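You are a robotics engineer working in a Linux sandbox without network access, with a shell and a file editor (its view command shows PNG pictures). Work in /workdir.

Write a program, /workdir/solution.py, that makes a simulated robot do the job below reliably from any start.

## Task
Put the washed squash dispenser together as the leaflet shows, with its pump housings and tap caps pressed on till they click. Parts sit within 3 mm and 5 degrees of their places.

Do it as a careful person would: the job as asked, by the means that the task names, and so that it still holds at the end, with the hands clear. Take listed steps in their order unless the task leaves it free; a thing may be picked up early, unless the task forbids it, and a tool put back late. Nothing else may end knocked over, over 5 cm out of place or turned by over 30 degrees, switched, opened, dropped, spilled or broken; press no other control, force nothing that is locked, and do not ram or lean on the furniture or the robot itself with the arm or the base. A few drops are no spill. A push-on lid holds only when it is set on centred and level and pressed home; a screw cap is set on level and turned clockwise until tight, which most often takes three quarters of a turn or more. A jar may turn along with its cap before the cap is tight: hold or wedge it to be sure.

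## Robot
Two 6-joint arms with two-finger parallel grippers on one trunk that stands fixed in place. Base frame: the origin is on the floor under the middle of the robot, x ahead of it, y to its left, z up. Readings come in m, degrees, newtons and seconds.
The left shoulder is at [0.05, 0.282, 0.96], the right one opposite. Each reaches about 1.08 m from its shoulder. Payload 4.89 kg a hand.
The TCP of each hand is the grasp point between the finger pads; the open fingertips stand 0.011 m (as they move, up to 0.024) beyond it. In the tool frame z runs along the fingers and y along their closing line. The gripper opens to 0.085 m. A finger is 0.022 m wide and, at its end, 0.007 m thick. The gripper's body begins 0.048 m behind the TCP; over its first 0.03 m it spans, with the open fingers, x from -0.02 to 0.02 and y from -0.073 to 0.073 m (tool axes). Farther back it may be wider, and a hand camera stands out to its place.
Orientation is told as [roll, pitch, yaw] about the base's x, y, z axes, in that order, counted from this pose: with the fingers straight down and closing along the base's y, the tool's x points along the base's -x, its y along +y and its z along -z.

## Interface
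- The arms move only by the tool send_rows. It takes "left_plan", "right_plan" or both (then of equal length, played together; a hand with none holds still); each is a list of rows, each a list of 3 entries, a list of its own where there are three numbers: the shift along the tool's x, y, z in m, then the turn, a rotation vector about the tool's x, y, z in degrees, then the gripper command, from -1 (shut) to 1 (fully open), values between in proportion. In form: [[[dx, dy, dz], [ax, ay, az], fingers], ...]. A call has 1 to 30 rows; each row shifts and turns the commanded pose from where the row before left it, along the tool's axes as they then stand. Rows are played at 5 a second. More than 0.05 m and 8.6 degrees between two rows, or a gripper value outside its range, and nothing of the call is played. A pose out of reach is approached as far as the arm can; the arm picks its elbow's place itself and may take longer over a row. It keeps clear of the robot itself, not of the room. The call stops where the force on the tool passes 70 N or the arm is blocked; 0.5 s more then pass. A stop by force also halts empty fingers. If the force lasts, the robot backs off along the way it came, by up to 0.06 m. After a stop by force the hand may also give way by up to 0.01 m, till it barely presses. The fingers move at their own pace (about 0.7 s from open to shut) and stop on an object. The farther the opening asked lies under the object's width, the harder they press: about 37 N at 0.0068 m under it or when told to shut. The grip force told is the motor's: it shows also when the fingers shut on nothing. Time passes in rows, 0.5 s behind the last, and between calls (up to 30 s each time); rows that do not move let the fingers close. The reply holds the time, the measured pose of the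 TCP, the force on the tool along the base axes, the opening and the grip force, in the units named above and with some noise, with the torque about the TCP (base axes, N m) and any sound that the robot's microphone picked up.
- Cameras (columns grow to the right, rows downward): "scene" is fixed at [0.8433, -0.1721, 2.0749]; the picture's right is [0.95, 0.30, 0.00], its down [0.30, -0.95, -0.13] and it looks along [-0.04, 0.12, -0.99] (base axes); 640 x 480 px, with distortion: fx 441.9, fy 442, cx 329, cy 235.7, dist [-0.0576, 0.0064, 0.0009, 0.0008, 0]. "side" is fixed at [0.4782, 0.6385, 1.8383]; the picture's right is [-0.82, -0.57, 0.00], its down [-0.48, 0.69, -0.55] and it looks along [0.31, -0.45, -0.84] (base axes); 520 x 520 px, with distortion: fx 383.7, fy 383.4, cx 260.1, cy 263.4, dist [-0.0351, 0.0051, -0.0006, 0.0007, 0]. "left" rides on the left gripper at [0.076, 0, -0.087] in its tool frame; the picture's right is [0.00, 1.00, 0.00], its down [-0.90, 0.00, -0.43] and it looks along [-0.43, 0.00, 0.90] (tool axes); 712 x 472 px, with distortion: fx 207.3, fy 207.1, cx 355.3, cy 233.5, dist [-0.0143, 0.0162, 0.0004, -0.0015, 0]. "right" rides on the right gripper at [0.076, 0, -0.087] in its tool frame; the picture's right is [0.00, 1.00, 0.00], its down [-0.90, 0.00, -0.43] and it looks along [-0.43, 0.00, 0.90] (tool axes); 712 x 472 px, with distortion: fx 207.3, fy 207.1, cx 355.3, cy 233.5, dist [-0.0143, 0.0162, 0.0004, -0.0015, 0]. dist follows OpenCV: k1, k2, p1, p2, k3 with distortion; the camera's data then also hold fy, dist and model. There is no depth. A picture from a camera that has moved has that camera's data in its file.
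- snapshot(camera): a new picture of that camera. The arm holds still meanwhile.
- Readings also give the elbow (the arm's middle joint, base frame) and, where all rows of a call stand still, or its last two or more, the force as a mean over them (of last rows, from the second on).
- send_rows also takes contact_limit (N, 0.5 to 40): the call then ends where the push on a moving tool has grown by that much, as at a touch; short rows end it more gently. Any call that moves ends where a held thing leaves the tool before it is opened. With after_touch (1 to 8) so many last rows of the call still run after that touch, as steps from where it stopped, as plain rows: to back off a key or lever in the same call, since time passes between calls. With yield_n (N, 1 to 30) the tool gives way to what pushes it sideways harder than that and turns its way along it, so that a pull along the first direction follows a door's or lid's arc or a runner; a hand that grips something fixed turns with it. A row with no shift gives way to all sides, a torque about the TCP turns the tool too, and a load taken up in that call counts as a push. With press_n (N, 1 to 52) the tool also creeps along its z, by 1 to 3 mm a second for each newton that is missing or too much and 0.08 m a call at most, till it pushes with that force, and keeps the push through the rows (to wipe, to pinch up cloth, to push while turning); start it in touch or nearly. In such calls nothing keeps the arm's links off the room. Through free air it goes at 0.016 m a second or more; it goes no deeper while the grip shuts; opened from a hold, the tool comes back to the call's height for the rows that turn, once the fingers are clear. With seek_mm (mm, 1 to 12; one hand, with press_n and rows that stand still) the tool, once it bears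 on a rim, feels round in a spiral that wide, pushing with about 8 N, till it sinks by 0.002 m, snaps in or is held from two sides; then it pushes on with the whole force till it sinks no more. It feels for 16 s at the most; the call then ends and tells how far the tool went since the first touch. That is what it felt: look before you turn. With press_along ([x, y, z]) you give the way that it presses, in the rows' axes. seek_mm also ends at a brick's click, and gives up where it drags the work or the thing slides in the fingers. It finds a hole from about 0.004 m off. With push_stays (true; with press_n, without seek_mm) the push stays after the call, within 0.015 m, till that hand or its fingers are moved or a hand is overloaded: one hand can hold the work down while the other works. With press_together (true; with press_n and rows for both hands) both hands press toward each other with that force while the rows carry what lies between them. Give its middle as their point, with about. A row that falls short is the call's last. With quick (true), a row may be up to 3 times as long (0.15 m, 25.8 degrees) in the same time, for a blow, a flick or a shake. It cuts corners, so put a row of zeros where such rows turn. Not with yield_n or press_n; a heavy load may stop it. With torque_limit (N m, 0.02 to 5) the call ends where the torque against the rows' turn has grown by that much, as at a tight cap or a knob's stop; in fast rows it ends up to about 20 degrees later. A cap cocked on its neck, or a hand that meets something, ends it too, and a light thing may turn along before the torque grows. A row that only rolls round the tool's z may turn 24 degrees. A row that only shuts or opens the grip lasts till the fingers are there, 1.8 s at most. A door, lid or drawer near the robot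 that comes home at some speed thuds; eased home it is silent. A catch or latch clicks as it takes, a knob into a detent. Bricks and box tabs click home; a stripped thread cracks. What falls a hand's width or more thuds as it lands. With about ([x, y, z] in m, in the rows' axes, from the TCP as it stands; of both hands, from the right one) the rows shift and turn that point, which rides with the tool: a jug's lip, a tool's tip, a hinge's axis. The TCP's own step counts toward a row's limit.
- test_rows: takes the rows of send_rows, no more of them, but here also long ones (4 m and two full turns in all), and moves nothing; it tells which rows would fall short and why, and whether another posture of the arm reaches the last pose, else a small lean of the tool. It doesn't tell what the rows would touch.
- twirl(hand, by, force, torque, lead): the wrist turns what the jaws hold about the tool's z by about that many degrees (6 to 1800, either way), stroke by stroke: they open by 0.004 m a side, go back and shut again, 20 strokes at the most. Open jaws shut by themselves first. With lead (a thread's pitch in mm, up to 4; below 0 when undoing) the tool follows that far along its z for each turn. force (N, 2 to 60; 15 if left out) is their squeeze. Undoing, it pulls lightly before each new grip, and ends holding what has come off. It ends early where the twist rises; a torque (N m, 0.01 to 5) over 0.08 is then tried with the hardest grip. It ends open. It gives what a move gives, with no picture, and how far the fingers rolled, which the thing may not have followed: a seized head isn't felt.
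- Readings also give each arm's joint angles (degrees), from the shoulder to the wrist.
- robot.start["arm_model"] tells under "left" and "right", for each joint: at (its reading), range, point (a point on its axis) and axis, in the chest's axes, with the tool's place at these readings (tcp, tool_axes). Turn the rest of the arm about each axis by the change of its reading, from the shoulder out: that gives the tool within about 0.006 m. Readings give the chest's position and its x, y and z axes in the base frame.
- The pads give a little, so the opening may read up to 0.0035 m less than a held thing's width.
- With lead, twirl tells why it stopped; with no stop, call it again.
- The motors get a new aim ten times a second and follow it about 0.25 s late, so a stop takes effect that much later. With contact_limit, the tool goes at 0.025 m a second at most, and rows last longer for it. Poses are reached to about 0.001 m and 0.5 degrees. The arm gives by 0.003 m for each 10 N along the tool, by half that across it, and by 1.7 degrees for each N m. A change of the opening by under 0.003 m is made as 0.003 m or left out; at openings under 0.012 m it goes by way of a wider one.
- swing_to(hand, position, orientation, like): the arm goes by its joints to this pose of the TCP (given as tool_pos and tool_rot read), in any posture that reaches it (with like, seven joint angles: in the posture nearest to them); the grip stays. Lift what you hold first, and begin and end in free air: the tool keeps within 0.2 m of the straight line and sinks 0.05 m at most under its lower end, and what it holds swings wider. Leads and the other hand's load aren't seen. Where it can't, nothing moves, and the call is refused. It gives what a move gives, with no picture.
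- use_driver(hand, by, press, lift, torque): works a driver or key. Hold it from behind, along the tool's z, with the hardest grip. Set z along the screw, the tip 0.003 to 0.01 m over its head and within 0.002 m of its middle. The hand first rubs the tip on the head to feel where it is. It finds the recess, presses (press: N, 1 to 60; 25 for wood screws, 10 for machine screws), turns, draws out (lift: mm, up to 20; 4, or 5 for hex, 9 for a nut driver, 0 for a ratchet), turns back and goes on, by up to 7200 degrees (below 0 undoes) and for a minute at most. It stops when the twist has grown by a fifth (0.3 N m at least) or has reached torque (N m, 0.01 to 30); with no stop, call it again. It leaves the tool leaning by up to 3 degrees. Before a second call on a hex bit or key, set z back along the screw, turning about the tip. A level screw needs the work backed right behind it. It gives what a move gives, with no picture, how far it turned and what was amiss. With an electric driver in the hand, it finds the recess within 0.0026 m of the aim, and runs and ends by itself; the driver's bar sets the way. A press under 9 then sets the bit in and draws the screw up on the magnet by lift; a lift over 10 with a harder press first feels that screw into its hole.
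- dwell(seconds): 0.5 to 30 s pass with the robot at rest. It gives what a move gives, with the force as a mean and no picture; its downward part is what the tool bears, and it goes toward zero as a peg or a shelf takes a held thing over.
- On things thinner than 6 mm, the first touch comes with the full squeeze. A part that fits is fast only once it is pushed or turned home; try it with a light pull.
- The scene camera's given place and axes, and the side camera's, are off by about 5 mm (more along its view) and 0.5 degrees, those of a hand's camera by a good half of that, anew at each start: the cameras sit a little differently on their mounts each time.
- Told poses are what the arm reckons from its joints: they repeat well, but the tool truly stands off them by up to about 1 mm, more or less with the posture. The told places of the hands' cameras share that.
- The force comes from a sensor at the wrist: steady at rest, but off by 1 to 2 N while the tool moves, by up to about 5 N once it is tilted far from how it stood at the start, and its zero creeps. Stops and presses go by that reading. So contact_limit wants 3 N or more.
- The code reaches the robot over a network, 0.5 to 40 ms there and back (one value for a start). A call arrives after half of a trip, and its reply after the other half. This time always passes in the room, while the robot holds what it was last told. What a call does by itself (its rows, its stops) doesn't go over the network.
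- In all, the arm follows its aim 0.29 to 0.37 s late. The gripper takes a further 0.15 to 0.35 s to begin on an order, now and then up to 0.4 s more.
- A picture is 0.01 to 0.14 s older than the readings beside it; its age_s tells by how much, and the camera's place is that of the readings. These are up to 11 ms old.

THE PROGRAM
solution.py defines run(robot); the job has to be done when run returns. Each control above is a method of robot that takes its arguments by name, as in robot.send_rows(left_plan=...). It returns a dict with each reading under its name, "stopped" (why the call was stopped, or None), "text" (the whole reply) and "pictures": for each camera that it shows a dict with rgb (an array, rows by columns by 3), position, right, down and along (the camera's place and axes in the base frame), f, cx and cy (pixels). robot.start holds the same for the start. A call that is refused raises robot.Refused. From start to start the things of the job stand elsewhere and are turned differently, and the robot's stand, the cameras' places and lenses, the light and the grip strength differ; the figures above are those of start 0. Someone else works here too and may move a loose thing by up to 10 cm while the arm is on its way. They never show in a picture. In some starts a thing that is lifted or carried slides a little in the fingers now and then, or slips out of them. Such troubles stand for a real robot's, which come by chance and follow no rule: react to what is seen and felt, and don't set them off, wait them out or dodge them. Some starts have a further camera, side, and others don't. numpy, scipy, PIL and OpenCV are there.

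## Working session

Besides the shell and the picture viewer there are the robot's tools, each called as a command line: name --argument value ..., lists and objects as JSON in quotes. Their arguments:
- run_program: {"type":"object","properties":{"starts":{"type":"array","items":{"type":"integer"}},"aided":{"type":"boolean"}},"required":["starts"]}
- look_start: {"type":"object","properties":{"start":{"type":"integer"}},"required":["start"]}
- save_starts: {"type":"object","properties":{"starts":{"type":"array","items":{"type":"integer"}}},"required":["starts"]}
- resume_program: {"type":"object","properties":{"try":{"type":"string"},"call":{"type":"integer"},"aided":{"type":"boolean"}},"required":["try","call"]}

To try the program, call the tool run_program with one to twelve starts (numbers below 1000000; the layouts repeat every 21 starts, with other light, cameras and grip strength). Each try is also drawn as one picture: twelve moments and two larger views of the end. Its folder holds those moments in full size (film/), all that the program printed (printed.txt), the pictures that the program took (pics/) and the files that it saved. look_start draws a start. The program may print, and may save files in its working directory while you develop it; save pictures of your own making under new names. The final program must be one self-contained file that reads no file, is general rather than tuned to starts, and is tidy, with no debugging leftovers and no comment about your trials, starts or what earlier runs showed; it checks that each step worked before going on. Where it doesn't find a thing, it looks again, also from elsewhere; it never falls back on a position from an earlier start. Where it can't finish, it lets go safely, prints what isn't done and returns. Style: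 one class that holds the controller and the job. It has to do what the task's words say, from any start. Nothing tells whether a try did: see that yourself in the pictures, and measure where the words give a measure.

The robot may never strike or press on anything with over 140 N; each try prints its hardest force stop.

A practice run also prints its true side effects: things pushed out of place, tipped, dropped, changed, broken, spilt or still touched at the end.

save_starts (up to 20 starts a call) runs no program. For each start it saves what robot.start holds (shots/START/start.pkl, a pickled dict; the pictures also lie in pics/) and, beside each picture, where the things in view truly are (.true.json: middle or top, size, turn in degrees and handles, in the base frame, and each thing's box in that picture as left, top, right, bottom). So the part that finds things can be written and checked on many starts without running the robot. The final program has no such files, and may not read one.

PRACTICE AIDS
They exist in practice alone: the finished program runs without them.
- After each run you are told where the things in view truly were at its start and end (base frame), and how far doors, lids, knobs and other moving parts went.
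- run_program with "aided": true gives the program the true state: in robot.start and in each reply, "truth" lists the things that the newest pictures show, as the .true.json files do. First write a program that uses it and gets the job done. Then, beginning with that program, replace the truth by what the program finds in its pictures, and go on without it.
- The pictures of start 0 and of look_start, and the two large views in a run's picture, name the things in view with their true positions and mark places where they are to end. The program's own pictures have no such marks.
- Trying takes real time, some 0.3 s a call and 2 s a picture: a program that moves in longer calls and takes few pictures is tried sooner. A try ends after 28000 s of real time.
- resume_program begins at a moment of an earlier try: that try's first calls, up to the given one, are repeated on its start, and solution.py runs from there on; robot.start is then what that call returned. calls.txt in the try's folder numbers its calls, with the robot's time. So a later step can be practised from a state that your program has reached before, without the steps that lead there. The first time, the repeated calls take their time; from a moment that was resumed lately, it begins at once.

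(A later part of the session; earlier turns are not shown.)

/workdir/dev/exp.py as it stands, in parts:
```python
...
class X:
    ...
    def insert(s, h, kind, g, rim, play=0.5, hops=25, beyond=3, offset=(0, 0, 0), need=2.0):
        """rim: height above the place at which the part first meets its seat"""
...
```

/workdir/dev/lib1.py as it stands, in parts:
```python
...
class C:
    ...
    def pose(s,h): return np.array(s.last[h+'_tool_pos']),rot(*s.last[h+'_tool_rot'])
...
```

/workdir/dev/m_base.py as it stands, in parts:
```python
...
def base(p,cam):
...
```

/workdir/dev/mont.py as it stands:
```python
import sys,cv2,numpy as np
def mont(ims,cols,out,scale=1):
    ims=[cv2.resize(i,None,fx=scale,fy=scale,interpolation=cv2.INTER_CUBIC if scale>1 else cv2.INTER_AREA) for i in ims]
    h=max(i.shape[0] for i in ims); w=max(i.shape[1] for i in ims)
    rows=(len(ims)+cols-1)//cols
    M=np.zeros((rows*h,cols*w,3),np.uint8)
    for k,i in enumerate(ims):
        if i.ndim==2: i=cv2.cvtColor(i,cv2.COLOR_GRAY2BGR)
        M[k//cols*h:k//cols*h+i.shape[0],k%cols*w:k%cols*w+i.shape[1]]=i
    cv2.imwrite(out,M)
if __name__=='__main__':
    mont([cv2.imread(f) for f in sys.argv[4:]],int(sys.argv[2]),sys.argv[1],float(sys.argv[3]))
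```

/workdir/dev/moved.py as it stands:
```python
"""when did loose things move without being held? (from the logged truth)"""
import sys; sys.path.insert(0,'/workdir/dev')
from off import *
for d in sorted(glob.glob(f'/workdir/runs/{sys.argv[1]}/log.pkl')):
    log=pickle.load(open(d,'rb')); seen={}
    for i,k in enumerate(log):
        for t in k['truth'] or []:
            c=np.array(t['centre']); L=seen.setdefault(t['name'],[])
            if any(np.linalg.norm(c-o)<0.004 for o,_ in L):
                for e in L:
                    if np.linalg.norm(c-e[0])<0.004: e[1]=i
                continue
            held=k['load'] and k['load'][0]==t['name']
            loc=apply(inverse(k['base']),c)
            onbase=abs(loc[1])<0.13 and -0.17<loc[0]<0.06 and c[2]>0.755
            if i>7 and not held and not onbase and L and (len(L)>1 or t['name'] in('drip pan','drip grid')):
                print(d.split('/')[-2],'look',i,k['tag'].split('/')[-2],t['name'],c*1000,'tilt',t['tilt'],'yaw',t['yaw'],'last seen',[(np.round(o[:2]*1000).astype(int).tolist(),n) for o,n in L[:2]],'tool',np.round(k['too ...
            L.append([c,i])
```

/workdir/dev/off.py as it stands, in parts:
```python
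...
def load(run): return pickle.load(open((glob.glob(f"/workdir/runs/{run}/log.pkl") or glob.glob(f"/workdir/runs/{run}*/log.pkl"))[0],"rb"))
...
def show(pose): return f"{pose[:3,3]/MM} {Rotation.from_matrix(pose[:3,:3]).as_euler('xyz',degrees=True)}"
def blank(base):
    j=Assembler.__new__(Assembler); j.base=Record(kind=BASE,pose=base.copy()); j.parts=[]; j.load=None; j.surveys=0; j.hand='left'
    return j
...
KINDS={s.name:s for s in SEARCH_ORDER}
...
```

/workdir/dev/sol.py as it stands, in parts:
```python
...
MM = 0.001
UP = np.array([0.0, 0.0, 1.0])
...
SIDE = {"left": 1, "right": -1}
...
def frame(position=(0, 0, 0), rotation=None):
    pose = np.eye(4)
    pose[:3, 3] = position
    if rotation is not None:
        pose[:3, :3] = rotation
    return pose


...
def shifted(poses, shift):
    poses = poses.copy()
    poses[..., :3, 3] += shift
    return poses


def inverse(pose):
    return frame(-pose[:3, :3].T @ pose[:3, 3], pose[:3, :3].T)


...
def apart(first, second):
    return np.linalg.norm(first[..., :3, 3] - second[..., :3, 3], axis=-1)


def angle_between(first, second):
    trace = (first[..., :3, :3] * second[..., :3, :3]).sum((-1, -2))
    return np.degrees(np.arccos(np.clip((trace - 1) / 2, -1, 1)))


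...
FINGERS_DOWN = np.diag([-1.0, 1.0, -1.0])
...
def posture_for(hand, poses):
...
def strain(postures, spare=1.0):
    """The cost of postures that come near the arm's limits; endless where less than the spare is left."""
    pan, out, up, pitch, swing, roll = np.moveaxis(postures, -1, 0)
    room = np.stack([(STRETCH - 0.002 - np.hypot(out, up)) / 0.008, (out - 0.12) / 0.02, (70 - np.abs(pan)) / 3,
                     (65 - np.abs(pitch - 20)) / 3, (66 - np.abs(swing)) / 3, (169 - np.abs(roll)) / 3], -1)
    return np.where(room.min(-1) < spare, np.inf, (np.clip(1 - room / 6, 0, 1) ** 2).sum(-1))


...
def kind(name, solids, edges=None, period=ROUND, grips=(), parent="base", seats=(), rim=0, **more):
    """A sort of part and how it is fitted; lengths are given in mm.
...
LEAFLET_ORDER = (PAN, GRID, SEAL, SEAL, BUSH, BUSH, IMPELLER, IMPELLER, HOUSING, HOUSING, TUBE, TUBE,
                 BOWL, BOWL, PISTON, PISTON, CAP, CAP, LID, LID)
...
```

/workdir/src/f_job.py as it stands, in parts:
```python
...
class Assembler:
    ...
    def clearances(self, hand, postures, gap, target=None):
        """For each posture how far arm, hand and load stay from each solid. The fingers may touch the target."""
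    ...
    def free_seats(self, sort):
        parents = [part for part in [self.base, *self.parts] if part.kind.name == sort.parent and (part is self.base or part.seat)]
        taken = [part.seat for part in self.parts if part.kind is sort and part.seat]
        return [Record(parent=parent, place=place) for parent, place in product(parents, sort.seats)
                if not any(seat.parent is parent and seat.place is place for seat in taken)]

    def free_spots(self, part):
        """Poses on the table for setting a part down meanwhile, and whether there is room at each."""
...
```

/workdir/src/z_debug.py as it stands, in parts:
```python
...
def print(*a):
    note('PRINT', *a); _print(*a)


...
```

```bash
cd /workdir && grep -B7 "PRINT.*missed" runs/024_start11/notes.txt | cut -c1-170; python3 dev/moved.py '024_start1[17]' | cut -c1-200 | head -5;  grep -B8 -A1 "PRINT.*\(in the way\|no hand\)" runs/024_start17/notes.txt | cut -c1-170; grep -A14 "PRINT.*\(in the way\|no hand\)" runs/024_start17/notes.txt | grep "bush\|pan"| cut -c1-170; grep -A14 "PRINT.*slipped" runs/024_start9/notes.txt | cut -c1-170
```

```text
   look 25  |0.55 [ 0. -0. 2.2] [ 0.2 -0. -0. ] |0.55 [-0.2 -0. 3.4] [ 0.2 -0.1 -0. ] |0.42 [ 0.7 0.2 20.7] [-0. 0.4 -0. ]
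   placed bowl seal True truth-est [-1. -0. -0.] tilt 0 yaw 0
== #120 t=217 bowl seal left cost 5.6 lean 40 w6 from [803.6 541.5 770.7] roll 149 to [886.8 -39.5 935. ] roll 150  0.1s
   look 26 
   fit approach 0.99/101 d [-0.3 1.1 -0.3] [0. 0. 0.]
== #122 t=223 bowl seal left cost 5.5 lean 40 w6 from [802.6 542.  770.4] roll 149 to [886.8 -39.5 935. ] roll 150  0.1s
   grip 0.0 35.0N
PRINT trying again: the fingers missed the bowl seal
024_start11 look 27 survey bowl seal [864. 466. 745.] tilt 0 yaw 141.0 last seen [([828, 533], 26), ([661, 451], 20)] tool [ 732.  511. 1020.]
024_start11 look 95 survey pump bush [681.   0. 747.] tilt 0 yaw 106.0 last seen [([746, -541], 89), ([835, -348], 57)] tool [ 729. -371. 1020.]
024_start17 look 9 survey drip pan [651. -53. 751.] tilt 0 yaw -89.0 last seen [([665, 2], 8)] tool [ 732.  508. 1021.]
   find tap cap 0.55@664,-294,-0 0.49@639,175,-0
   find impeller 0.88@727,-302,-0 0.75@751,-493,-0
   find tap piston 0.16@879,-406,-0 0.13@759,-205,-0
   find pump bush 0.64@605,99,-0 0.45@604,-33,-0
== #20 t=49 drip pan left cost 1.8 lean 40 w3 from [ 658.  -102.4  775.8] roll 148 to [ 759.2 -105.   792.7] roll 153  0.0s
   look 8 
   fit approach 1.00/91 d [ 0.6 0.8 -0.6] [-0. -0. -0.2]
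== #23 t=70 drip pan left cost 1.3 lean 40 w3 from [ 658.1 -101.5  775.2] roll 148 to [ 759.2 -105.   792.7] roll 153  0.0s
PRINT trying again: something is in the way to the drip pan
   find dispenser bowl 0.76@941,251,-5 0.72@955,-220,6
--
   fit measure_load 0.70/21 d [ 0.2 0. -0. ] [-0. -0.2 0. ]
   look 52 truth-est [-1. -0.  0.] tilt 0 yaw 0
   fit measure_load 0.67/20 d [ 0. -0. 0.] [-0. -0.4 0. ]
   fit line_up 1.00/335 d [ 0.1 -0.5 0.4] [ 0. -0. -0.1]
   lower #239 touch [ 0.3 -0.3 -0.1] F [-0.4  0.3  1.2]
   look 53 
   look 54  |0.59 [-0.1 -0. -0.1] [-0. -0.2 0. ] |0.65 [-0.5 -0.1 1.6] [ 0. -0.2 -0. ] |0.61 [-1. -0.1 3.8] [ 0.1 -0.2 -0. ]
   placed pump bush True truth-est [-1. -1. -0.] tilt 0 yaw 0
PRINT trying again: no hand gets the pump bush to its place
   find dispenser bowl 0.75@941,251,-4 0.60@955,-221,6
PRINT trying again: something is in the way to the drip pan
   find drip pan 0.47@652,-53,-1
   find pump bush 0.20@602,-29,-0 0.15@1090,185,-0
== #63 t=161 drip pan right cost 1.9 lean 40 w3 from [644.2  50.4 776.2] roll -151 to [759.4 103.4 792.6] roll -153  0.0s
PRINT trying again: no hand gets the pump bush to its place
   find pump bush 0.39@605,99,-0
== #267 t=485 pump bush right cost 2.8 lean 40 w12 from [595.2  98.8 769.9] roll -146 to [891.2  64.4 938.8] roll -149  0.1s
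== #269 t=496 pump bush right cost 2.6 lean 40 w12 from [595.5  97.7 770. ] roll -146 to [891.2  64.4 938.8] roll -149  0.1s
PRINT trying again: the bowl lid slipped out of the fingers
   find bowl lid 0.94@942,-433,162 0.92@875,235,0
   find rack 0.82@632,-408,10
== #1036 t=1613 bowl lid left cost 1.4 lean 40 w60 from [875.3 241.3 776.2] roll -80 to [ 878.9   70.2 1043.2] roll -95  0.0s
   look 154 
   fit approach 1.00/74 d [0.9 0. 0.2] [ 0. -0. -0.1]
== #1039 t=1624 bowl lid left cost 0.8 lean 40 w60 from [874.4 241.2 776.4] roll -80 to [ 878.9   70.2 1043.2] roll -95  0.0s
   grip 60.0 39.1N
   look 155 truth-est [-0. -0.  0.] tilt 0 yaw 1
   fit measure_load 1.00/49 d [-0. 0.8 -0. ] [-0.1 0.1 0.2]
   look 156 truth-est [-0.  0. -0.] tilt 0 yaw 0
   fit measure_load 0.78/38 d [ 0. -0. -0.] [ 0. -0. -0.]
   look 157 truth-est [-1. -0.  0.] tilt 0 yaw -0
   fit measure_load 1.00/49 d [-0. 0. -0.] [0. 0. 0.]
   fit line_up 0.92/70 d [ 3. -0.5 -0.7] [0. 0. 0.]
```

```bash
cd /workdir && cat >> dev/off.py <<'E'
def job_at(log,i):
    """an Assembler with the state logged at look i (no robot)"""
    k=log[i]; j=blank(k['base']); j.hand=k['hand']; j.base.seat=None; j.clicked=False; j.surveys=1
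    j.parts=[Record(kind=KINDS[n],pose=p,seat=None) for n,p,s in k['parts']]
    for sort in dict.fromkeys(id(s) for s in LEAFLET_ORDER):
        for part,(_,_,seated) in zip(j.parts,k['parts']):
            if seated and id(part.kind)==sort: part.seat=min(j.free_seats(part.kind),key=lambda seat:apart(seat.parent.pose@seat.place,part.pose))
    j.reply={}
    for h in SIDE:
        tool=k['tool'] if h==j.hand else frame([0.42,0.3*SIDE[h],1.02],FINGERS_DOWN)
        j.reply.update({h+'_tool_pos':tool[:3,3],h+'_tool_rot':Rotation.from_matrix(tool[:3,:3]@FINGERS_DOWN).as_euler('xyz',degrees=True),h+'_finger_gap':k['gap']})
    j.fingers=k['gap']; j.aim=k['tool']
    if k['load']:
        sort=KINDS[k['load'][0]]; held=k['load'][1]
        g=min(sort.grasps,key=lambda g:apart(g.tool,inverse(held))+angle_between(g.tool,inverse(held))/1000)
        j.load=Record(part=[p for p in j.parts if p.kind is sort and not p.seat][0],grasp=g,held=held); j.fingers=0
    return j
E
cat > /tmp/a.py <<'E'
import sys; sys.path.insert(0,'/workdir/dev')
from off import *
log=load('024_start18'); j=job_at(log,13)
spots,free=j.free_spots(j.load.part); print(free.sum())
tools=shifted(spots[free]@inverse(j.load.held),0.004*UP)
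P=posture_for('left',tools); print(np.isfinite(strain(P)).sum(), j.clearances('left',P,0.019).min(1)[np.isfinite(strain(P))]/MM)
log=load('024_start9'); ids=[i for i,k in enumerate(log) if 'view_over' in k['tag']]; print(ids[-20:],len(log))
j=job_at(log,len(log)-1)
for p in j.parts:
    if not p.seat: print(p.kind.name,show(p.pose))
print(log[-1]['tag'],show(j.tool()))
E
python3 /tmp/a.py; tail -32 runs/024_start9/notes.txt | grep -v "find" | cut -c1-170
```

```text
4
0 []
[196, 197, 198, 199, 200, 201, 202, 203, 204, 205, 206, 207, 208, 209, 210, 211, 212, 213, 214, 215] 216
assemble/install/survey/view_over [ 732.8  509.2 1020.5] [179.9 -26.2  45. ]
   placed bowl lid True truth-est [-1.  1.  1.] tilt 0 yaw 0
== #1061 t=1656 bowl lid right cost 1.8 lean 40 w60 from [ 940.5 -438.3  775.6] roll 87 to [ 877.6  -67.9 1042.9] roll 96  0.0s
PRINT trying again: there is no clear way for the arm
== #1082 t=1701 bowl lid right cost 1.8 lean 40 w60 from [ 940.7 -438.5  776.3] roll 87 to [ 876.9  -67.6 1042.9] roll 96  0.0s
PRINT trying again: there is no clear way for the arm
== #1103 t=1748 bowl lid right cost 1.8 lean 40 w60 from [ 940.8 -438.4  775.2] roll 87 to [ 877.5  -67.5 1042.8] roll 96  0.0s
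PRINT trying again: there is no clear way for the arm
== #1124 t=1797 bowl lid right cost 1.8 lean 40 w60 from [ 940.4 -438.1  775. ] roll 87 to [ 877.   -68.  1042.8] roll 96  0.0s
PRINT trying again: there is no clear way for the arm
== #1145 t=1845 bowl lid right cost 1.8 lean 40 w60 from [ 940.5 -438.6  776.5] roll 87 to [ 876.8  -67.7 1042.7] roll 96  0.0s
PRINT trying again: there is no clear way for the arm
== #1166 t=1892 bowl lid right cost 1.8 lean 40 w60 from [ 940.9 -438.3  775.2] roll 87 to [ 877.6  -67.2 1042.7] roll 96  0.0s
PRINT trying again: there is no clear way for the arm
== #1187 t=1940 bowl lid right cost 1.8 lean 40 w60 from [ 940.4 -438.1  775.4] roll 87 to [ 876.9  -68.3 1042.6] roll 96  0.0s
PRINT trying again: there is no clear way for the arm
== #1208 t=1988 bowl lid right cost 1.8 lean 40 w60 from [ 940.8 -438.6  776.2] roll 87 to [ 877.   -67.5 1042.6] roll 96  0.0s
PRINT trying again: there is no clear way for the arm
PRINT stopped: the bowl lid couldn't be fitted; not done: bowl lid
```

```bash
cd /workdir && wc -l src/* && cat build.sh && ls dev && ls
```

```text
  228 src/a_geometry.py
  162 src/b_outlines.py
   79 src/c_parts.py
  110 src/d_cameras.py
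  133 src/e_finder.py
  608 src/f_job.py
  172 src/z_debug.py
 1492 total
#!/bin/bash
cd /workdir
if [ "$1" = final ]; then cat src/[a-f]_*.py > solution.py; else cat src/[a-f]_*.py src/z_debug.py > solution.py; fi
cat src/[a-f]_*.py > dev/sol.py
python3 -c "import sys; sys.path.insert(0,'/workdir'); import solution"
allrect.py
ba.py
base1.pkl
base2.pkl
cal0.pkl
core.py
crop.py
e1.py
e2.py
e3.py
e4.py
e5.py
e6.py
e7.py
ed.py
ef.py
exp.py
geo.py
grip.pkl
inhand.py
lib0.py
lib1.py
m_base.py
m_grip.py
m_parts.py
m_parts2.py
mont.py
moved.py
off.py
pr.sh
rect.py
resume.py
sol.py
stock.py
v.py
v1.py
vl.py
x1.py
x2.py
zoom.py
build.sh
dev
pics
runs
shots
solution.py
src
start0
```

```bash
cd /workdir && cat src/a_geometry.py src/b_outlines.py src/c_parts.py
```

```text
"""Puts the squash dispenser together in the leaflet's order.

Each part is found with the hand cameras, gripped with the fingers leaning, measured in the hand,
lowered on to its seat by touch and checked there before the next one is fetched.
"""
from contextlib import suppress
from itertools import product
from types import SimpleNamespace as Record

import cv2
import numpy as np
from scipy.spatial.transform import Rotation

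MM = 0.001
UP = np.array([0.0, 0.0, 1.0])
TABLE = 0.74
SIDE = {"left": 1, "right": -1}

# ---------------------------------------------------------------- poses


def frame(position=(0, 0, 0), rotation=None):
    pose = np.eye(4)
    pose[:3, 3] = position
    if rotation is not None:
        pose[:3, :3] = rotation
    return pose


def turn(axes, degrees):
    return Rotation.from_euler(axes, degrees, degrees=True).as_matrix()


def spin(vector):
    return Rotation.from_rotvec(vector, degrees=True).as_matrix()


def spin_of(rotation):
    return Rotation.from_matrix(rotation).as_rotvec(degrees=True)


def upright(position=(0, 0, 0), yaw=0.0):
    return frame(position, turn("z", yaw))


def shifted(poses, shift):
    poses = poses.copy()
    poses[..., :3, 3] += shift
    return poses


def inverse(pose):
    return frame(-pose[:3, :3].T @ pose[:3, 3], pose[:3, :3].T)


def apply(poses, points):
    return np.asarray(points) @ np.swapaxes(poses[..., :3, :3], -1, -2) + (
        poses[..., None, :3, 3] if poses.ndim > 2 else poses[:3, 3])


def yaw_of(pose):
    return np.degrees(np.arctan2(pose[1, 0], pose[0, 0]))


def tilt_of(poses):
    return np.degrees(np.arccos(np.clip(poses[..., 2, 2], -1, 1)))


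def apart(first, second):
    return np.linalg.norm(first[..., :3, 3] - second[..., :3, 3], axis=-1)


def angle_between(first, second):
    trace = (first[..., :3, :3] * second[..., :3, :3]).sum((-1, -2))
    return np.degrees(np.arccos(np.clip((trace - 1) / 2, -1, 1)))


# ---------------------------------------------------------------- arm and hand
# A posture is: pan (degrees), how far the forearm's end is out and up from the shoulder (m),
# and the wrist's pitch, swing and roll (degrees).

FINGERS_DOWN = np.diag([-1.0, 1.0, -1.0])
UPPER_ARM, FOREARM, WRIST_ASIDE, WRIST_AHEAD, HAND = 0.425, 0.392, 0.134, 0.1, 0.242
STRETCH = UPPER_ARM + FOREARM
OPEN = 0.085
CAMERA_MOUNT = frame([0.0764, 0, -0.0868], turn("y", -25.57) @ turn("z", 90))


def leaning(heading, lean):
    """Tool axes with the camera towards the heading, the fingers leaning that way and closing level."""
    return turn("yz", [-lean, heading]) @ FINGERS_DOWN @ turn("z", 180)


def shoulder(hand):
    return np.array([0.06, 0.42 * SIDE[hand], 0.96])


def posture_for(hand, poses):
    x, y, z = (poses[..., :3, i] for i in range(3))
    wrist = poses[..., :3, 3] - HAND * z - shoulder(hand)
    radius = np.maximum(np.hypot(wrist[..., 0], wrist[..., 1]), WRIST_ASIDE)
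    pan = np.arctan2(wrist[..., 1], wrist[..., 0]) + SIDE[hand] * np.arcsin(WRIST_ASIDE / radius)
    ahead = np.stack([np.cos(pan), np.sin(pan), 0 * pan], -1)
    left = np.cross(UP, ahead)
    axis = np.cross(z, left)
    axis /= np.linalg.norm(axis, axis=-1, keepdims=True) + 1e-9
    wrist = wrist - WRIST_AHEAD * axis
    pitch = np.arctan2(axis[..., 2], (axis * ahead).sum(-1))
    swing = np.arcsin(np.clip((z * left).sum(-1), -1, 1))
    roll = np.arctan2((axis * y).sum(-1), -(axis * x).sum(-1))
    return np.stack([np.degrees(pan), (wrist * ahead).sum(-1), wrist[..., 2], *np.degrees([pitch, swing, roll])], -1)


def arm_at(hand, postures):
    """Tool poses for postures, and the corners of the arm from the elbow to the wrist."""
    pan, out, up, pitch, swing, roll = np.moveaxis(postures[..., None], -2, 0)
    pan, pitch, swing, roll = np.radians([pan, pitch, swing, roll])
    ahead = np.concatenate([np.cos(pan), np.sin(pan), 0 * pan], -1)
    left = np.cross(UP, ahead)
    span = np.hypot(out, up)
    lift = np.arctan2(out, up) - np.arccos(np.clip((span**2 + UPPER_ARM**2 - FOREARM**2) / (2 * span * UPPER_ARM), -1, 1))
    elbow = shoulder(hand) + UPPER_ARM * (ahead * np.sin(lift) + UP * np.cos(lift))
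    first = shoulder(hand) + out * ahead + up * UP
    second = first - SIDE[hand] * WRIST_ASIDE * left
    axis = ahead * np.cos(pitch) + UP * np.sin(pitch)
    third = second + WRIST_AHEAD * axis
    z = (ahead * np.sin(pitch) - UP * np.cos(pitch)) * np.cos(swing) + left * np.sin(swing)
    x = -axis * np.cos(roll) - np.cross(z, axis) * np.sin(roll)
    poses = np.zeros(z.shape[:-1] + (4, 4))
    poses[..., :3, :] = np.stack([x, np.cross(z, x), z, third + HAND * z], -1)
    poses[..., 3, 3] = 1
    return poses, np.stack([elbow, first, second, third], -2)


def strain(postures, spare=1.0):
    """The cost of postures that come near the arm's limits; endless where less than the spare is left."""
    pan, out, up, pitch, swing, roll = np.moveaxis(postures, -1, 0)
    room = np.stack([(STRETCH - 0.002 - np.hypot(out, up)) / 0.008, (out - 0.12) / 0.02, (70 - np.abs(pan)) / 3,
                     (65 - np.abs(pitch - 20)) / 3, (66 - np.abs(swing)) / 3, (169 - np.abs(roll)) / 3], -1)
    return np.where(room.min(-1) < spare, np.inf, (np.clip(1 - room / 6, 0, 1) ** 2).sum(-1))


def raised(posture, height):
    """The posture with the wrist that much higher, drawn in as far as the arm's length asks."""
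    pan, out, up, *wrist = posture
    return np.array([pan, min(out, np.sqrt((STRETCH - 0.01) ** 2 - (up + height) ** 2)), up + height, *wrist])


def through(hand, postures, step):
    """Postures a row apart on the straight legs between these ones."""
    path = []
    for start, end in zip(postures, postures[1:]):
        poses = arm_at(hand, np.linspace(start, end, 21))[0]
        rows = 20 * max(apart(poses[1:], poses[:-1]).max() / step, angle_between(poses[1:], poses[:-1]).max() / 8)
        path.extend(np.linspace(start, end, int(rows) + 2)[1:])


def fingertip(gap):
    """How far the fingertips stand beyond the TCP at this opening."""
    return np.sqrt(0.0575**2 - (gap / 2 - 0.0055) ** 2) - 0.033


def pinch(point, heading, lean, gap):
    """The tool's pose with the point under the pads and the lowest finger corner level with it."""
    axes = leaning(heading, lean)
    edge = axes @ [-0.009 * np.clip(lean / 45, -1, 1), 0, fingertip(gap)]
    corner = axes @ [-0.011 * np.sign(lean), 0, fingertip(gap)]
    return frame(np.array(point) - [edge[0], edge[1], corner[2]], axes)


def hand_blocks(gap):
    """Convex pieces that cover the gripper as its own camera sees it (tool axes)."""
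    y, tip = gap / 2 / MM, fingertip(gap) / MM
    outlines = [(12, [(y, tip), (y + 8, tip), (y + 8, tip - 38), (y, tip - 38)]),
                (8, [(y + 6, tip - 6), (y + 14, tip - 12), (y + 15, tip - 38), (y + 28, tip - 46), (y + 6, tip - 50)]),
                (19, [(y + 1, tip - 42), (y + 13, tip - 38), (y + 16, tip - 46), (20, -80), (5, -75)]),
                (14, [(y + 18, tip - 46), (y + 31, tip - 45), (max(y + 30, 60), -75), (y + 18, -75)]),
                (20, [(0, -48), (24, -48), (30, -75), (0, -75)])]
    return [np.array([(x, side * b, c) for x in (-half, half) for b, c in points]) * MM
            for half, points in outlines for side in (-1, 1)]


def finger_balls(gap):
    """Balls (x, y, z, radius in tool axes) that fill the two fingers."""
    y, tip = gap / 2 / MM, fingertip(gap) / MM
    balls = [(x, y + 4, tip - back, 4) for x in (-7.5, 7.5) for back in (3.5, 14, 25, 36)]
    balls += [(0, y + 6, tip - 15, 8), (0, y + 8, tip - 30, 9)]
    return np.array([(x, side * b, c, r) for x, b, c, r in balls for side in (-1, 1)]) * MM


def body_balls(gap):
    """Balls that fill the rest of the hand: knuckles, palm, camera and shaft."""
    y, tip = gap / 2 / MM, fingertip(gap) / MM
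    pairs = [(x, b, c, r) for x in (-8, 8) for b, c, r in
             ((y + 10, tip - 48, 11), (y + 24, tip - 51, 9), (max(y + 20, 48), -72, 12), (32, -74, 14), (12, -62, 14))]
    pairs += [(x, 10, c, 13) for x in (-49, -36) for c in (-90, -108)] + [(0, 12, -105, 34)]
    middle = [(81, 0, -97, 22), (55, 0, -112, 16), (0, 0, -135, 41), (0, 0, -170, 44), (0, 0, -205, 52)]
    return np.array([(x, side * b, c, r) for x, b, c, r in pairs for side in (-1, 1)] + middle) * MM


# ---------------------------------------------------------------- solids (mm, in the part's frame)


def box(colour, half_x, half_y, low, high, at=(0, 0), radius=0, wall=np.inf):
    return Record(colour=colour, centre=np.array([*at, (low + high) / 2]) * MM, radius=radius * MM, wall=wall * MM,
                  half=np.array([half_x, half_y, (high - low) / 2]) * MM)


def rod(colour, radius, low, high, at=(0, 0), wall=np.inf):
    return box(colour, 0, 0, low, high, at, radius, wall)


def distance(solid, points):
    """Signed distance from points to a solid."""
    x, y, z = np.moveaxis(np.abs(points - solid.centre) - solid.half, -1, 0)
    flat = np.hypot(np.maximum(x, 0), np.maximum(y, 0)) + np.minimum(np.maximum(x, y), 0) - solid.radius
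    flat = np.maximum(flat, -flat - solid.wall)
    return np.hypot(np.maximum(flat, 0), np.maximum(z, 0)) + np.minimum(np.maximum(flat, z), 0)


def skin(solid, spacing=0.03):
    """Points that are spread over a solid, its corners included."""
    x, y, z = (np.linspace(-half, half, int(np.ceil(2 * half / spacing)) + 1) for half in solid.half)
    if solid.radius:
        angles = np.linspace(0, 2 * np.pi, 12, endpoint=False)
        return solid.centre + [(solid.radius * np.cos(a), solid.radius * np.sin(a), c) for a in angles for c in z]
    return solid.centre + list(product(x, y, z))


# ---------------------------------------------------------------- outlines (mm, in the part's frame)
# An edge is (points, tangents, outward directions, channel); eye is the camera's place.

HUBS = (63, -63)
TAP = (-128, 0)
BOWL_MIDDLE = (-21, 0)


def ring(radius, z, colour, inward=False, at=(0, 0), keep=None):
    angle = np.linspace(0, 2 * np.pi, int(np.clip(2.5 * radius, 20, 64)), endpoint=False)
    out = np.c_[np.cos(angle), np.sin(angle), 0 * angle]
    points = np.array([*at, z]) + radius * out
    chosen = np.ones(len(out), bool) if keep is None else keep(points, -out if inward else out)
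    return points[chosen], np.cross(UP, out)[chosen], (-out if inward else out)[chosen], colour


def stroke(a, b, out, colour, count=16):
    a, b = np.array(a, float), np.array(b, float)
    along = np.linspace(0.08, 0.92, count)[:, None]
    return (a + (b - a) * along, np.tile((b - a) / np.linalg.norm(b - a), (count, 1)),
            np.tile(np.array(out, float), (count, 1)), colour)


def facing(eye, wanted=True):
    return lambda points, out: (((eye - points) * out).sum(1) > 0) == wanted


def flanks(eye, radius, low, high, colour, at=(0, 0)):
    """The two straight sides of a cylinder's silhouette."""
    away = eye[:2] - at
    if np.linalg.norm(away) * (high - low) < 4 * np.linalg.norm(eye - [*at, high]) or np.linalg.norm(away) < 1.5 * radius:
        return []
    edges = []
    for side in (-1, 1):
        angle = np.arctan2(away[1], away[0]) + side * np.arccos(radius / np.linalg.norm(away))
        out = np.array([np.cos(angle), np.sin(angle), 0])
        foot = np.array([*at, 0]) + radius * out
        edges.append(stroke(foot + low * UP, foot + high * UP, out, colour, 6))
    return edges


def drum(eye, radius, low, high, colour):
    return [ring(radius, high, colour, keep=facing(eye, eye[2] < high)),
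            ring(radius, low, colour, keep=facing(eye, eye[2] > low))] + flanks(eye, radius, low, high, colour)


def slab(eye, half_x, half_y, low, high, colour, centre=0.0):
    edges = []
    for out, along in (((1, 0), (0, 1)), ((-1, 0), (0, 1)), ((0, 1), (1, 0)), ((0, -1), (1, 0))):
        middle = np.array(out) * (half_x, half_y) + (centre, 0)
        reach = np.array(along) * (half_x, half_y)
        z = low if (eye[:2] - middle) @ out > 0 else high
        edges.append(stroke([*(middle - reach), z], [*(middle + reach), z], [*out, 0], colour,
                            int(8 + reach.sum() / 4)))
    return edges


def offset(edges, eye, shift):
    return [(points + shift, *rest) for points, *rest in edges(eye - shift)]


def seal_edges(eye):
    return drum(eye, 29, 0.5, 9.3, "red") + [ring(23.1, 9, "red", True, keep=facing(eye, False)),
                                             ring(23.1, 0.5, "red", True, keep=facing(eye))]


def bush_edges(eye):
    return [ring(5.95, 14, "white"), ring(3.2, 14, "white", True)]


def shaded_bush_edges(eye):
    return [ring(6, 14, "any"), ring(3.6, 0, "any", True)]


def impeller_edges(eye):
    return drum(eye, 17.9, 0, 6.5, "dark")


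def housing_edges(eye):
    return drum(eye, 25.3, 0.3, 27.3, "blue") + [ring(6.3, 40, "blue", True)]


def tube_edges(eye):
    return [ring(6, 64, "white"), ring(3.8, 64, "white", True)] + flanks(eye, 6, 20, 60, "white")


def piston_edges(eye):
    return ([ring(5.9, 44, "white", keep=facing(eye, False)), ring(6.8, 0.5, "red", keep=facing(eye))]
            + flanks(eye, 6, 24, 44, "white") + flanks(eye, 6.8, 0, 22, "red"))


def cap_edges(eye):
    return drum(eye, 16.8, 0, 24, "dark") + drum(eye, 9.7, 24, 30, "red")


def pan_edges(eye):
    return slab(eye, 28, 105, 0.5, 21.7, "dark")


def grid_edges(eye):
    return slab(eye, 23.5, 100.5, 0, 17, "steel")


def lid_edges(eye):
    return slab(eye, 71.7, 58.7, 7.7, 10, "dark")


def tap_edges(eye):
    return [ring(12.3, 44, "white", at=TAP), ring(7.5, 44, "white", True, at=TAP)]


def filled_tap_edges(eye):
    return [ring(12.3, 44, "white", at=TAP)] + flanks(eye, 12.3, 24, 44, "white", TAP)


def rim_edges(eye):
    return slab(eye, 70.2, 56.7, 134.7, 134.7, "white", BOWL_MIDDLE[0])


def bowl_edges(eye):
    return [ring(35, 9.7, "light", keep=facing(eye, False)), ring(29.6, 9.7, "light", True)] + tap_edges(eye) + rim_edges(eye)


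def base_edges(eye, housings=()):
    """housings: the sides (y) of the hubs that a housing hides."""
    edges = []
    for y in HUBS:
        edges += offset(housing_edges, eye, [0, y, 159.5]) if y in housings else [ring(21.8, 163, "light", at=(0, y))]
    if eye[0] < 50:
        edges.append(stroke([55.4, -115, 133.5], [55.4, 115, 133.5], [1, 0, 0], "dark", 30))
    z = 0 if eye[0] < -171 else 10
    if eye[0] < -80:
        edges.append(stroke([-171.4, -128, z], [-171.4, 128, z], [-1, 0, 0], "dark", 30))
    for side in (-1, 1):
        if side * eye[1] < 120:
            edges.append(stroke([-85, side * 129, 139], [45, side * 129, 139], [0, side, 0], "dark", 20))
        if eye[0] < -100:
            z = 0 if side * eye[1] > 130 else 10
            edges.append(stroke([-171, side * 130.4, z], [-105, side * 130.4, z], [0, side, 0], "dark", 10))
    return edges


# Straight edges of one open finger and the palm: two ends, the outward direction and the number of samples.
GRIPPER_LINES = [
    ((12.09, -71.54, -59.43), (12.11, -73.58, -43.15), (0.7, -0.7, -0.1), 16),
    ((-11.56, -59.94, -55.39), (-11.58, -61.69, -41.83), (-0.5, 0.8, 0.1), 12),
    ((17.04, -39.35, -54.9), (16.9, -30.83, -64.94), (0.2, -0.7, -0.6), 12),
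    ((16.66, -30.55, -46.85), (16.7, -21.04, -57.95), (0.0, 0.8, 0.7), 12),
    ((-9.12, -41.9, 3.91), (-9.94, -42.29, -25.84), (-0.4, 0.9, 0.0), 12),
    ((7.1, -42.06, 10.6), (-6.6, -42.23, 10.95), (0.0, 0.9, 0.4), 6),
    ((11.85, -47.55, 7.58), (10.74, -42.38, 8.99), (0.8, 0.0, 0.6), 5),
    ((7.38, -55.86, -10.14), (7.2, -56.02, -21.95), (0.6, -0.8, 0.0), 6),
    ((7.48, -66.29, -32.35), (6.66, -61.72, -29.75), (0.7, -0.2, 0.7), 6),
    ((10.01, -14.39, -47.32), (9.82, -8.0, -47.19), (0.5, 0.0, 0.9), 6),
    ((9.91, -6.28, -47.7), (9.72, -1.28, -48.94), (0.4, 0.2, 0.9), 5),
]


def gripper_edges(eye):
    return [stroke(*(np.array(line[:3]) * [1, side, 1]), "dark", line[3]) for line in GRIPPER_LINES for side in (-1, 1)]


# ---------------------------------------------------------------- the parts
# The base's frame lies on the table between the hubs with x to the back; a bowl's lies in its hole.

ROUND = 0
DECK = 0.135
LEANS = {40: 0.0, 32: 0.2, 48: 0.3, 24: 0.6, 55: 0.8, 14: 1.2, -15: 1.4, -24: 1.0, -32: 1.0, -40: 1.2}


def kind(name, solids, edges=None, period=ROUND, grips=(), parent="base", seats=(), rim=0, **more):
    """A sort of part and how it is fitted; lengths are given in mm.

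    period: the turn after which it looks the same. grips: point, heading and width of each pinch.
    seats: its places in the parent's frame. rim: how far over the seat it first meets it when off centre.
    play: its room to the sides there. above: how high over the seat it arrives. aside: how far it is held
    aside to see the seat. guide: the parent's edges that show the seat. force: the hardest push that it gets.
    slant: the sideways share of that push. probe: the push that tells a tight fit from the rim.
    clicks: it is home when it snaps. shoulders: the gap and height at which two fingertips can push it down.
    foot: its height over the table."""
    more = {"play": 0.5, "above": 35, "aside": 30, "guide": None, "force": 6, "slant": 0.0, "probe": 3, "clicks": False,
            "shoulders": None, "foot": 0, "held_edges": edges, "heavy": False, **more}
    more.update({key: more[key] * MM for key in ("play", "above", "aside", "foot")})
    grasps = [Record(point=np.array(point) * MM, width=width * MM, opening=min(OPEN, (width + 16) * MM), cost=cost,
                     tool=pinch(np.array(point) * MM, heading, lean, width * MM), pivot=upright(np.array(point) * MM, heading))
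              for point, heading, width in grips for lean, cost in LEANS.items()]
    return Record(name=name, solids=solids, edges=edges, period=period, grasps=grasps, parent=parent,
                  seats=[frame(np.array(seat) * MM) for seat in seats], rim=rim * MM,
                  turns=np.array([upright(yaw=yaw) for yaw in range(0, 360, period or 10)]),
                  skin=np.vstack([skin(solid) for solid in solids]), **more)


def on_hubs(z):
    return [(0, y, z) for y in HUBS]


BASE = kind("base", [box("", 76, 130, 0, 139, (-21, 0)), box("dark", 113, 130, 0, 19, (-58, 0))]
            + [rod("pale", 22, 135, 165, (0, y)) for y in HUBS], base_edges, 360)
RACK = kind("rack", [box("blue", 20, 50, 0, 20)], period=180)
PAN = kind("drip pan", [box("dark", 28, 105, 0, 22)], pan_edges, 180,
           [((0, y, 11), 0, 3) for y in (103.5, -103.5)], seats=[(-132, 0, 12)], rim=7, play=0.9, force=5)
GRID = kind("drip grid", [box("pale", 23.5, 100.5, 0, 17), box("", 11, 7, 17, 31)], grid_edges, 180,
            [((0, 0, 20), 0, 14)], seats=[(-132, 0, 16)], rim=18, play=0.9, above=45)
SEAL = kind("bowl seal", [rod("red", 29, 0, 10, wall=6)], seal_edges,
            grips=[((0, y, 5), 0, 6) for y in (25.5, -25.5)], seats=on_hubs(160), rim=5,
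            force=7, probe=7, shoulders=(47, 10))
BUSH = kind("pump bush", [rod("pale", 6, 0, 14)], bush_edges, grips=[((0, 0, 4), 0, 12)],
            seats=on_hubs(165), rim=15, held_edges=shaded_bush_edges, force=30, probe=12)
IMPELLER = kind("impeller", [rod("dark", 18, 0, 12)], impeller_edges, grips=[((0, 0, 3), 0, 36)],
                seats=on_hubs(165), rim=14, force=35, probe=17, shoulders=(18, 7))
HOUSING = kind("pump housing", [rod("blue", 25.7, 0, 28), rod("", 10.3, 28, 41)], housing_edges,
               grips=[((0, 0, 8), 0, 51.5)], seats=on_hubs(160), rim=5, above=40, force=55, clicks=True,
               shoulders=(25, 28))
TUBE = kind("spray tube", [rod("pale", 6, 0, 64)], tube_edges, grips=[((0, 0, 25), 0, 12)], parent="pump housing",
            seats=[(0, 0, 26.5)], rim=14, play=0.4, guide=housing_edges, foot=5, force=30, probe=12)
BOWL = kind("dispenser bowl", [box("", 70, 57, 0, 135, BOWL_MIDDLE), rod("", 12.4, 0, 44, TAP)],
            bowl_edges, 360,
            [((-21, y, 115), heading, 3) for y in (55.5, -55.5) for heading in (0, 180)]
            + [((x, 0, 115), heading, 3) for x in (47.5, -89.5) for heading in (90, -90)],
            seats=on_hubs(135), rim=10, play=0.8, above=128, heavy=True)
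PISTON = kind("tap piston", [rod("red", 7, 0, 22), rod("pale", 6, 22, 45)], piston_edges, grips=[((0, 0, 36), 0, 12)],
              parent="dispenser bowl", seats=[(*TAP, 12)], rim=32, above=50, guide=tap_edges)
CAP = kind("tap cap", [rod("dark", 17, 0, 24.5), rod("red", 10, 24.5, 31)], cap_edges, grips=[((0, 0, 5), 0, 34)],
           parent="dispenser bowl", seats=[(*TAP, 38)], rim=6, guide=filled_tap_edges, force=50, slant=0.8, clicks=True)
LID = kind("bowl lid", [box("dark", 72, 59, 0, 10), box("", 30, 7, 10, 29)], lid_edges, 180,
           [((0, 0, 15), 0, 14), ((0, 0, 15), 90, 60)], parent="dispenser bowl", seats=[(*BOWL_MIDDLE, 127.3)],
           rim=7.7, play=0.7, aside=90, guide=rim_edges, force=10)

LEAFLET_ORDER = (PAN, GRID, SEAL, SEAL, BUSH, BUSH, IMPELLER, IMPELLER, HOUSING, HOUSING, TUBE, TUBE,
                 BOWL, BOWL, PISTON, PISTON, CAP, CAP, LID, LID)
SEARCH_ORDER = (BOWL, LID, PAN, GRID, HOUSING, TUBE, RACK, SEAL, CAP, IMPELLER, PISTON, BUSH)

# What the arms keep out of: in the base's frame the table, the pins, the leaflet, the wall and its shelf ...
ROOM = ([box("", 450, 700, -300, 0, (120, 0)), box("", 200, 320, 0, 110, (380, 440)), box("", 170, 320, 0, 320, (410, 440)),
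         box("", 1500, 100, -700, 2000, (0, -950)), box("", 400, 200, -700, 480, (-975, -785))]
        + [rod("", 3, 165, 180, (0, y)) for y in HUBS])
# ... and in the robot's frame its trunk and the arm that rests.
TRUNK = box("", 160, 160, 0, 1700)
RESTING_ARM = {hand: box("", 330, 140, 950, 1500, (180, -350 * SIDE[hand])) for hand in SIDE}
```

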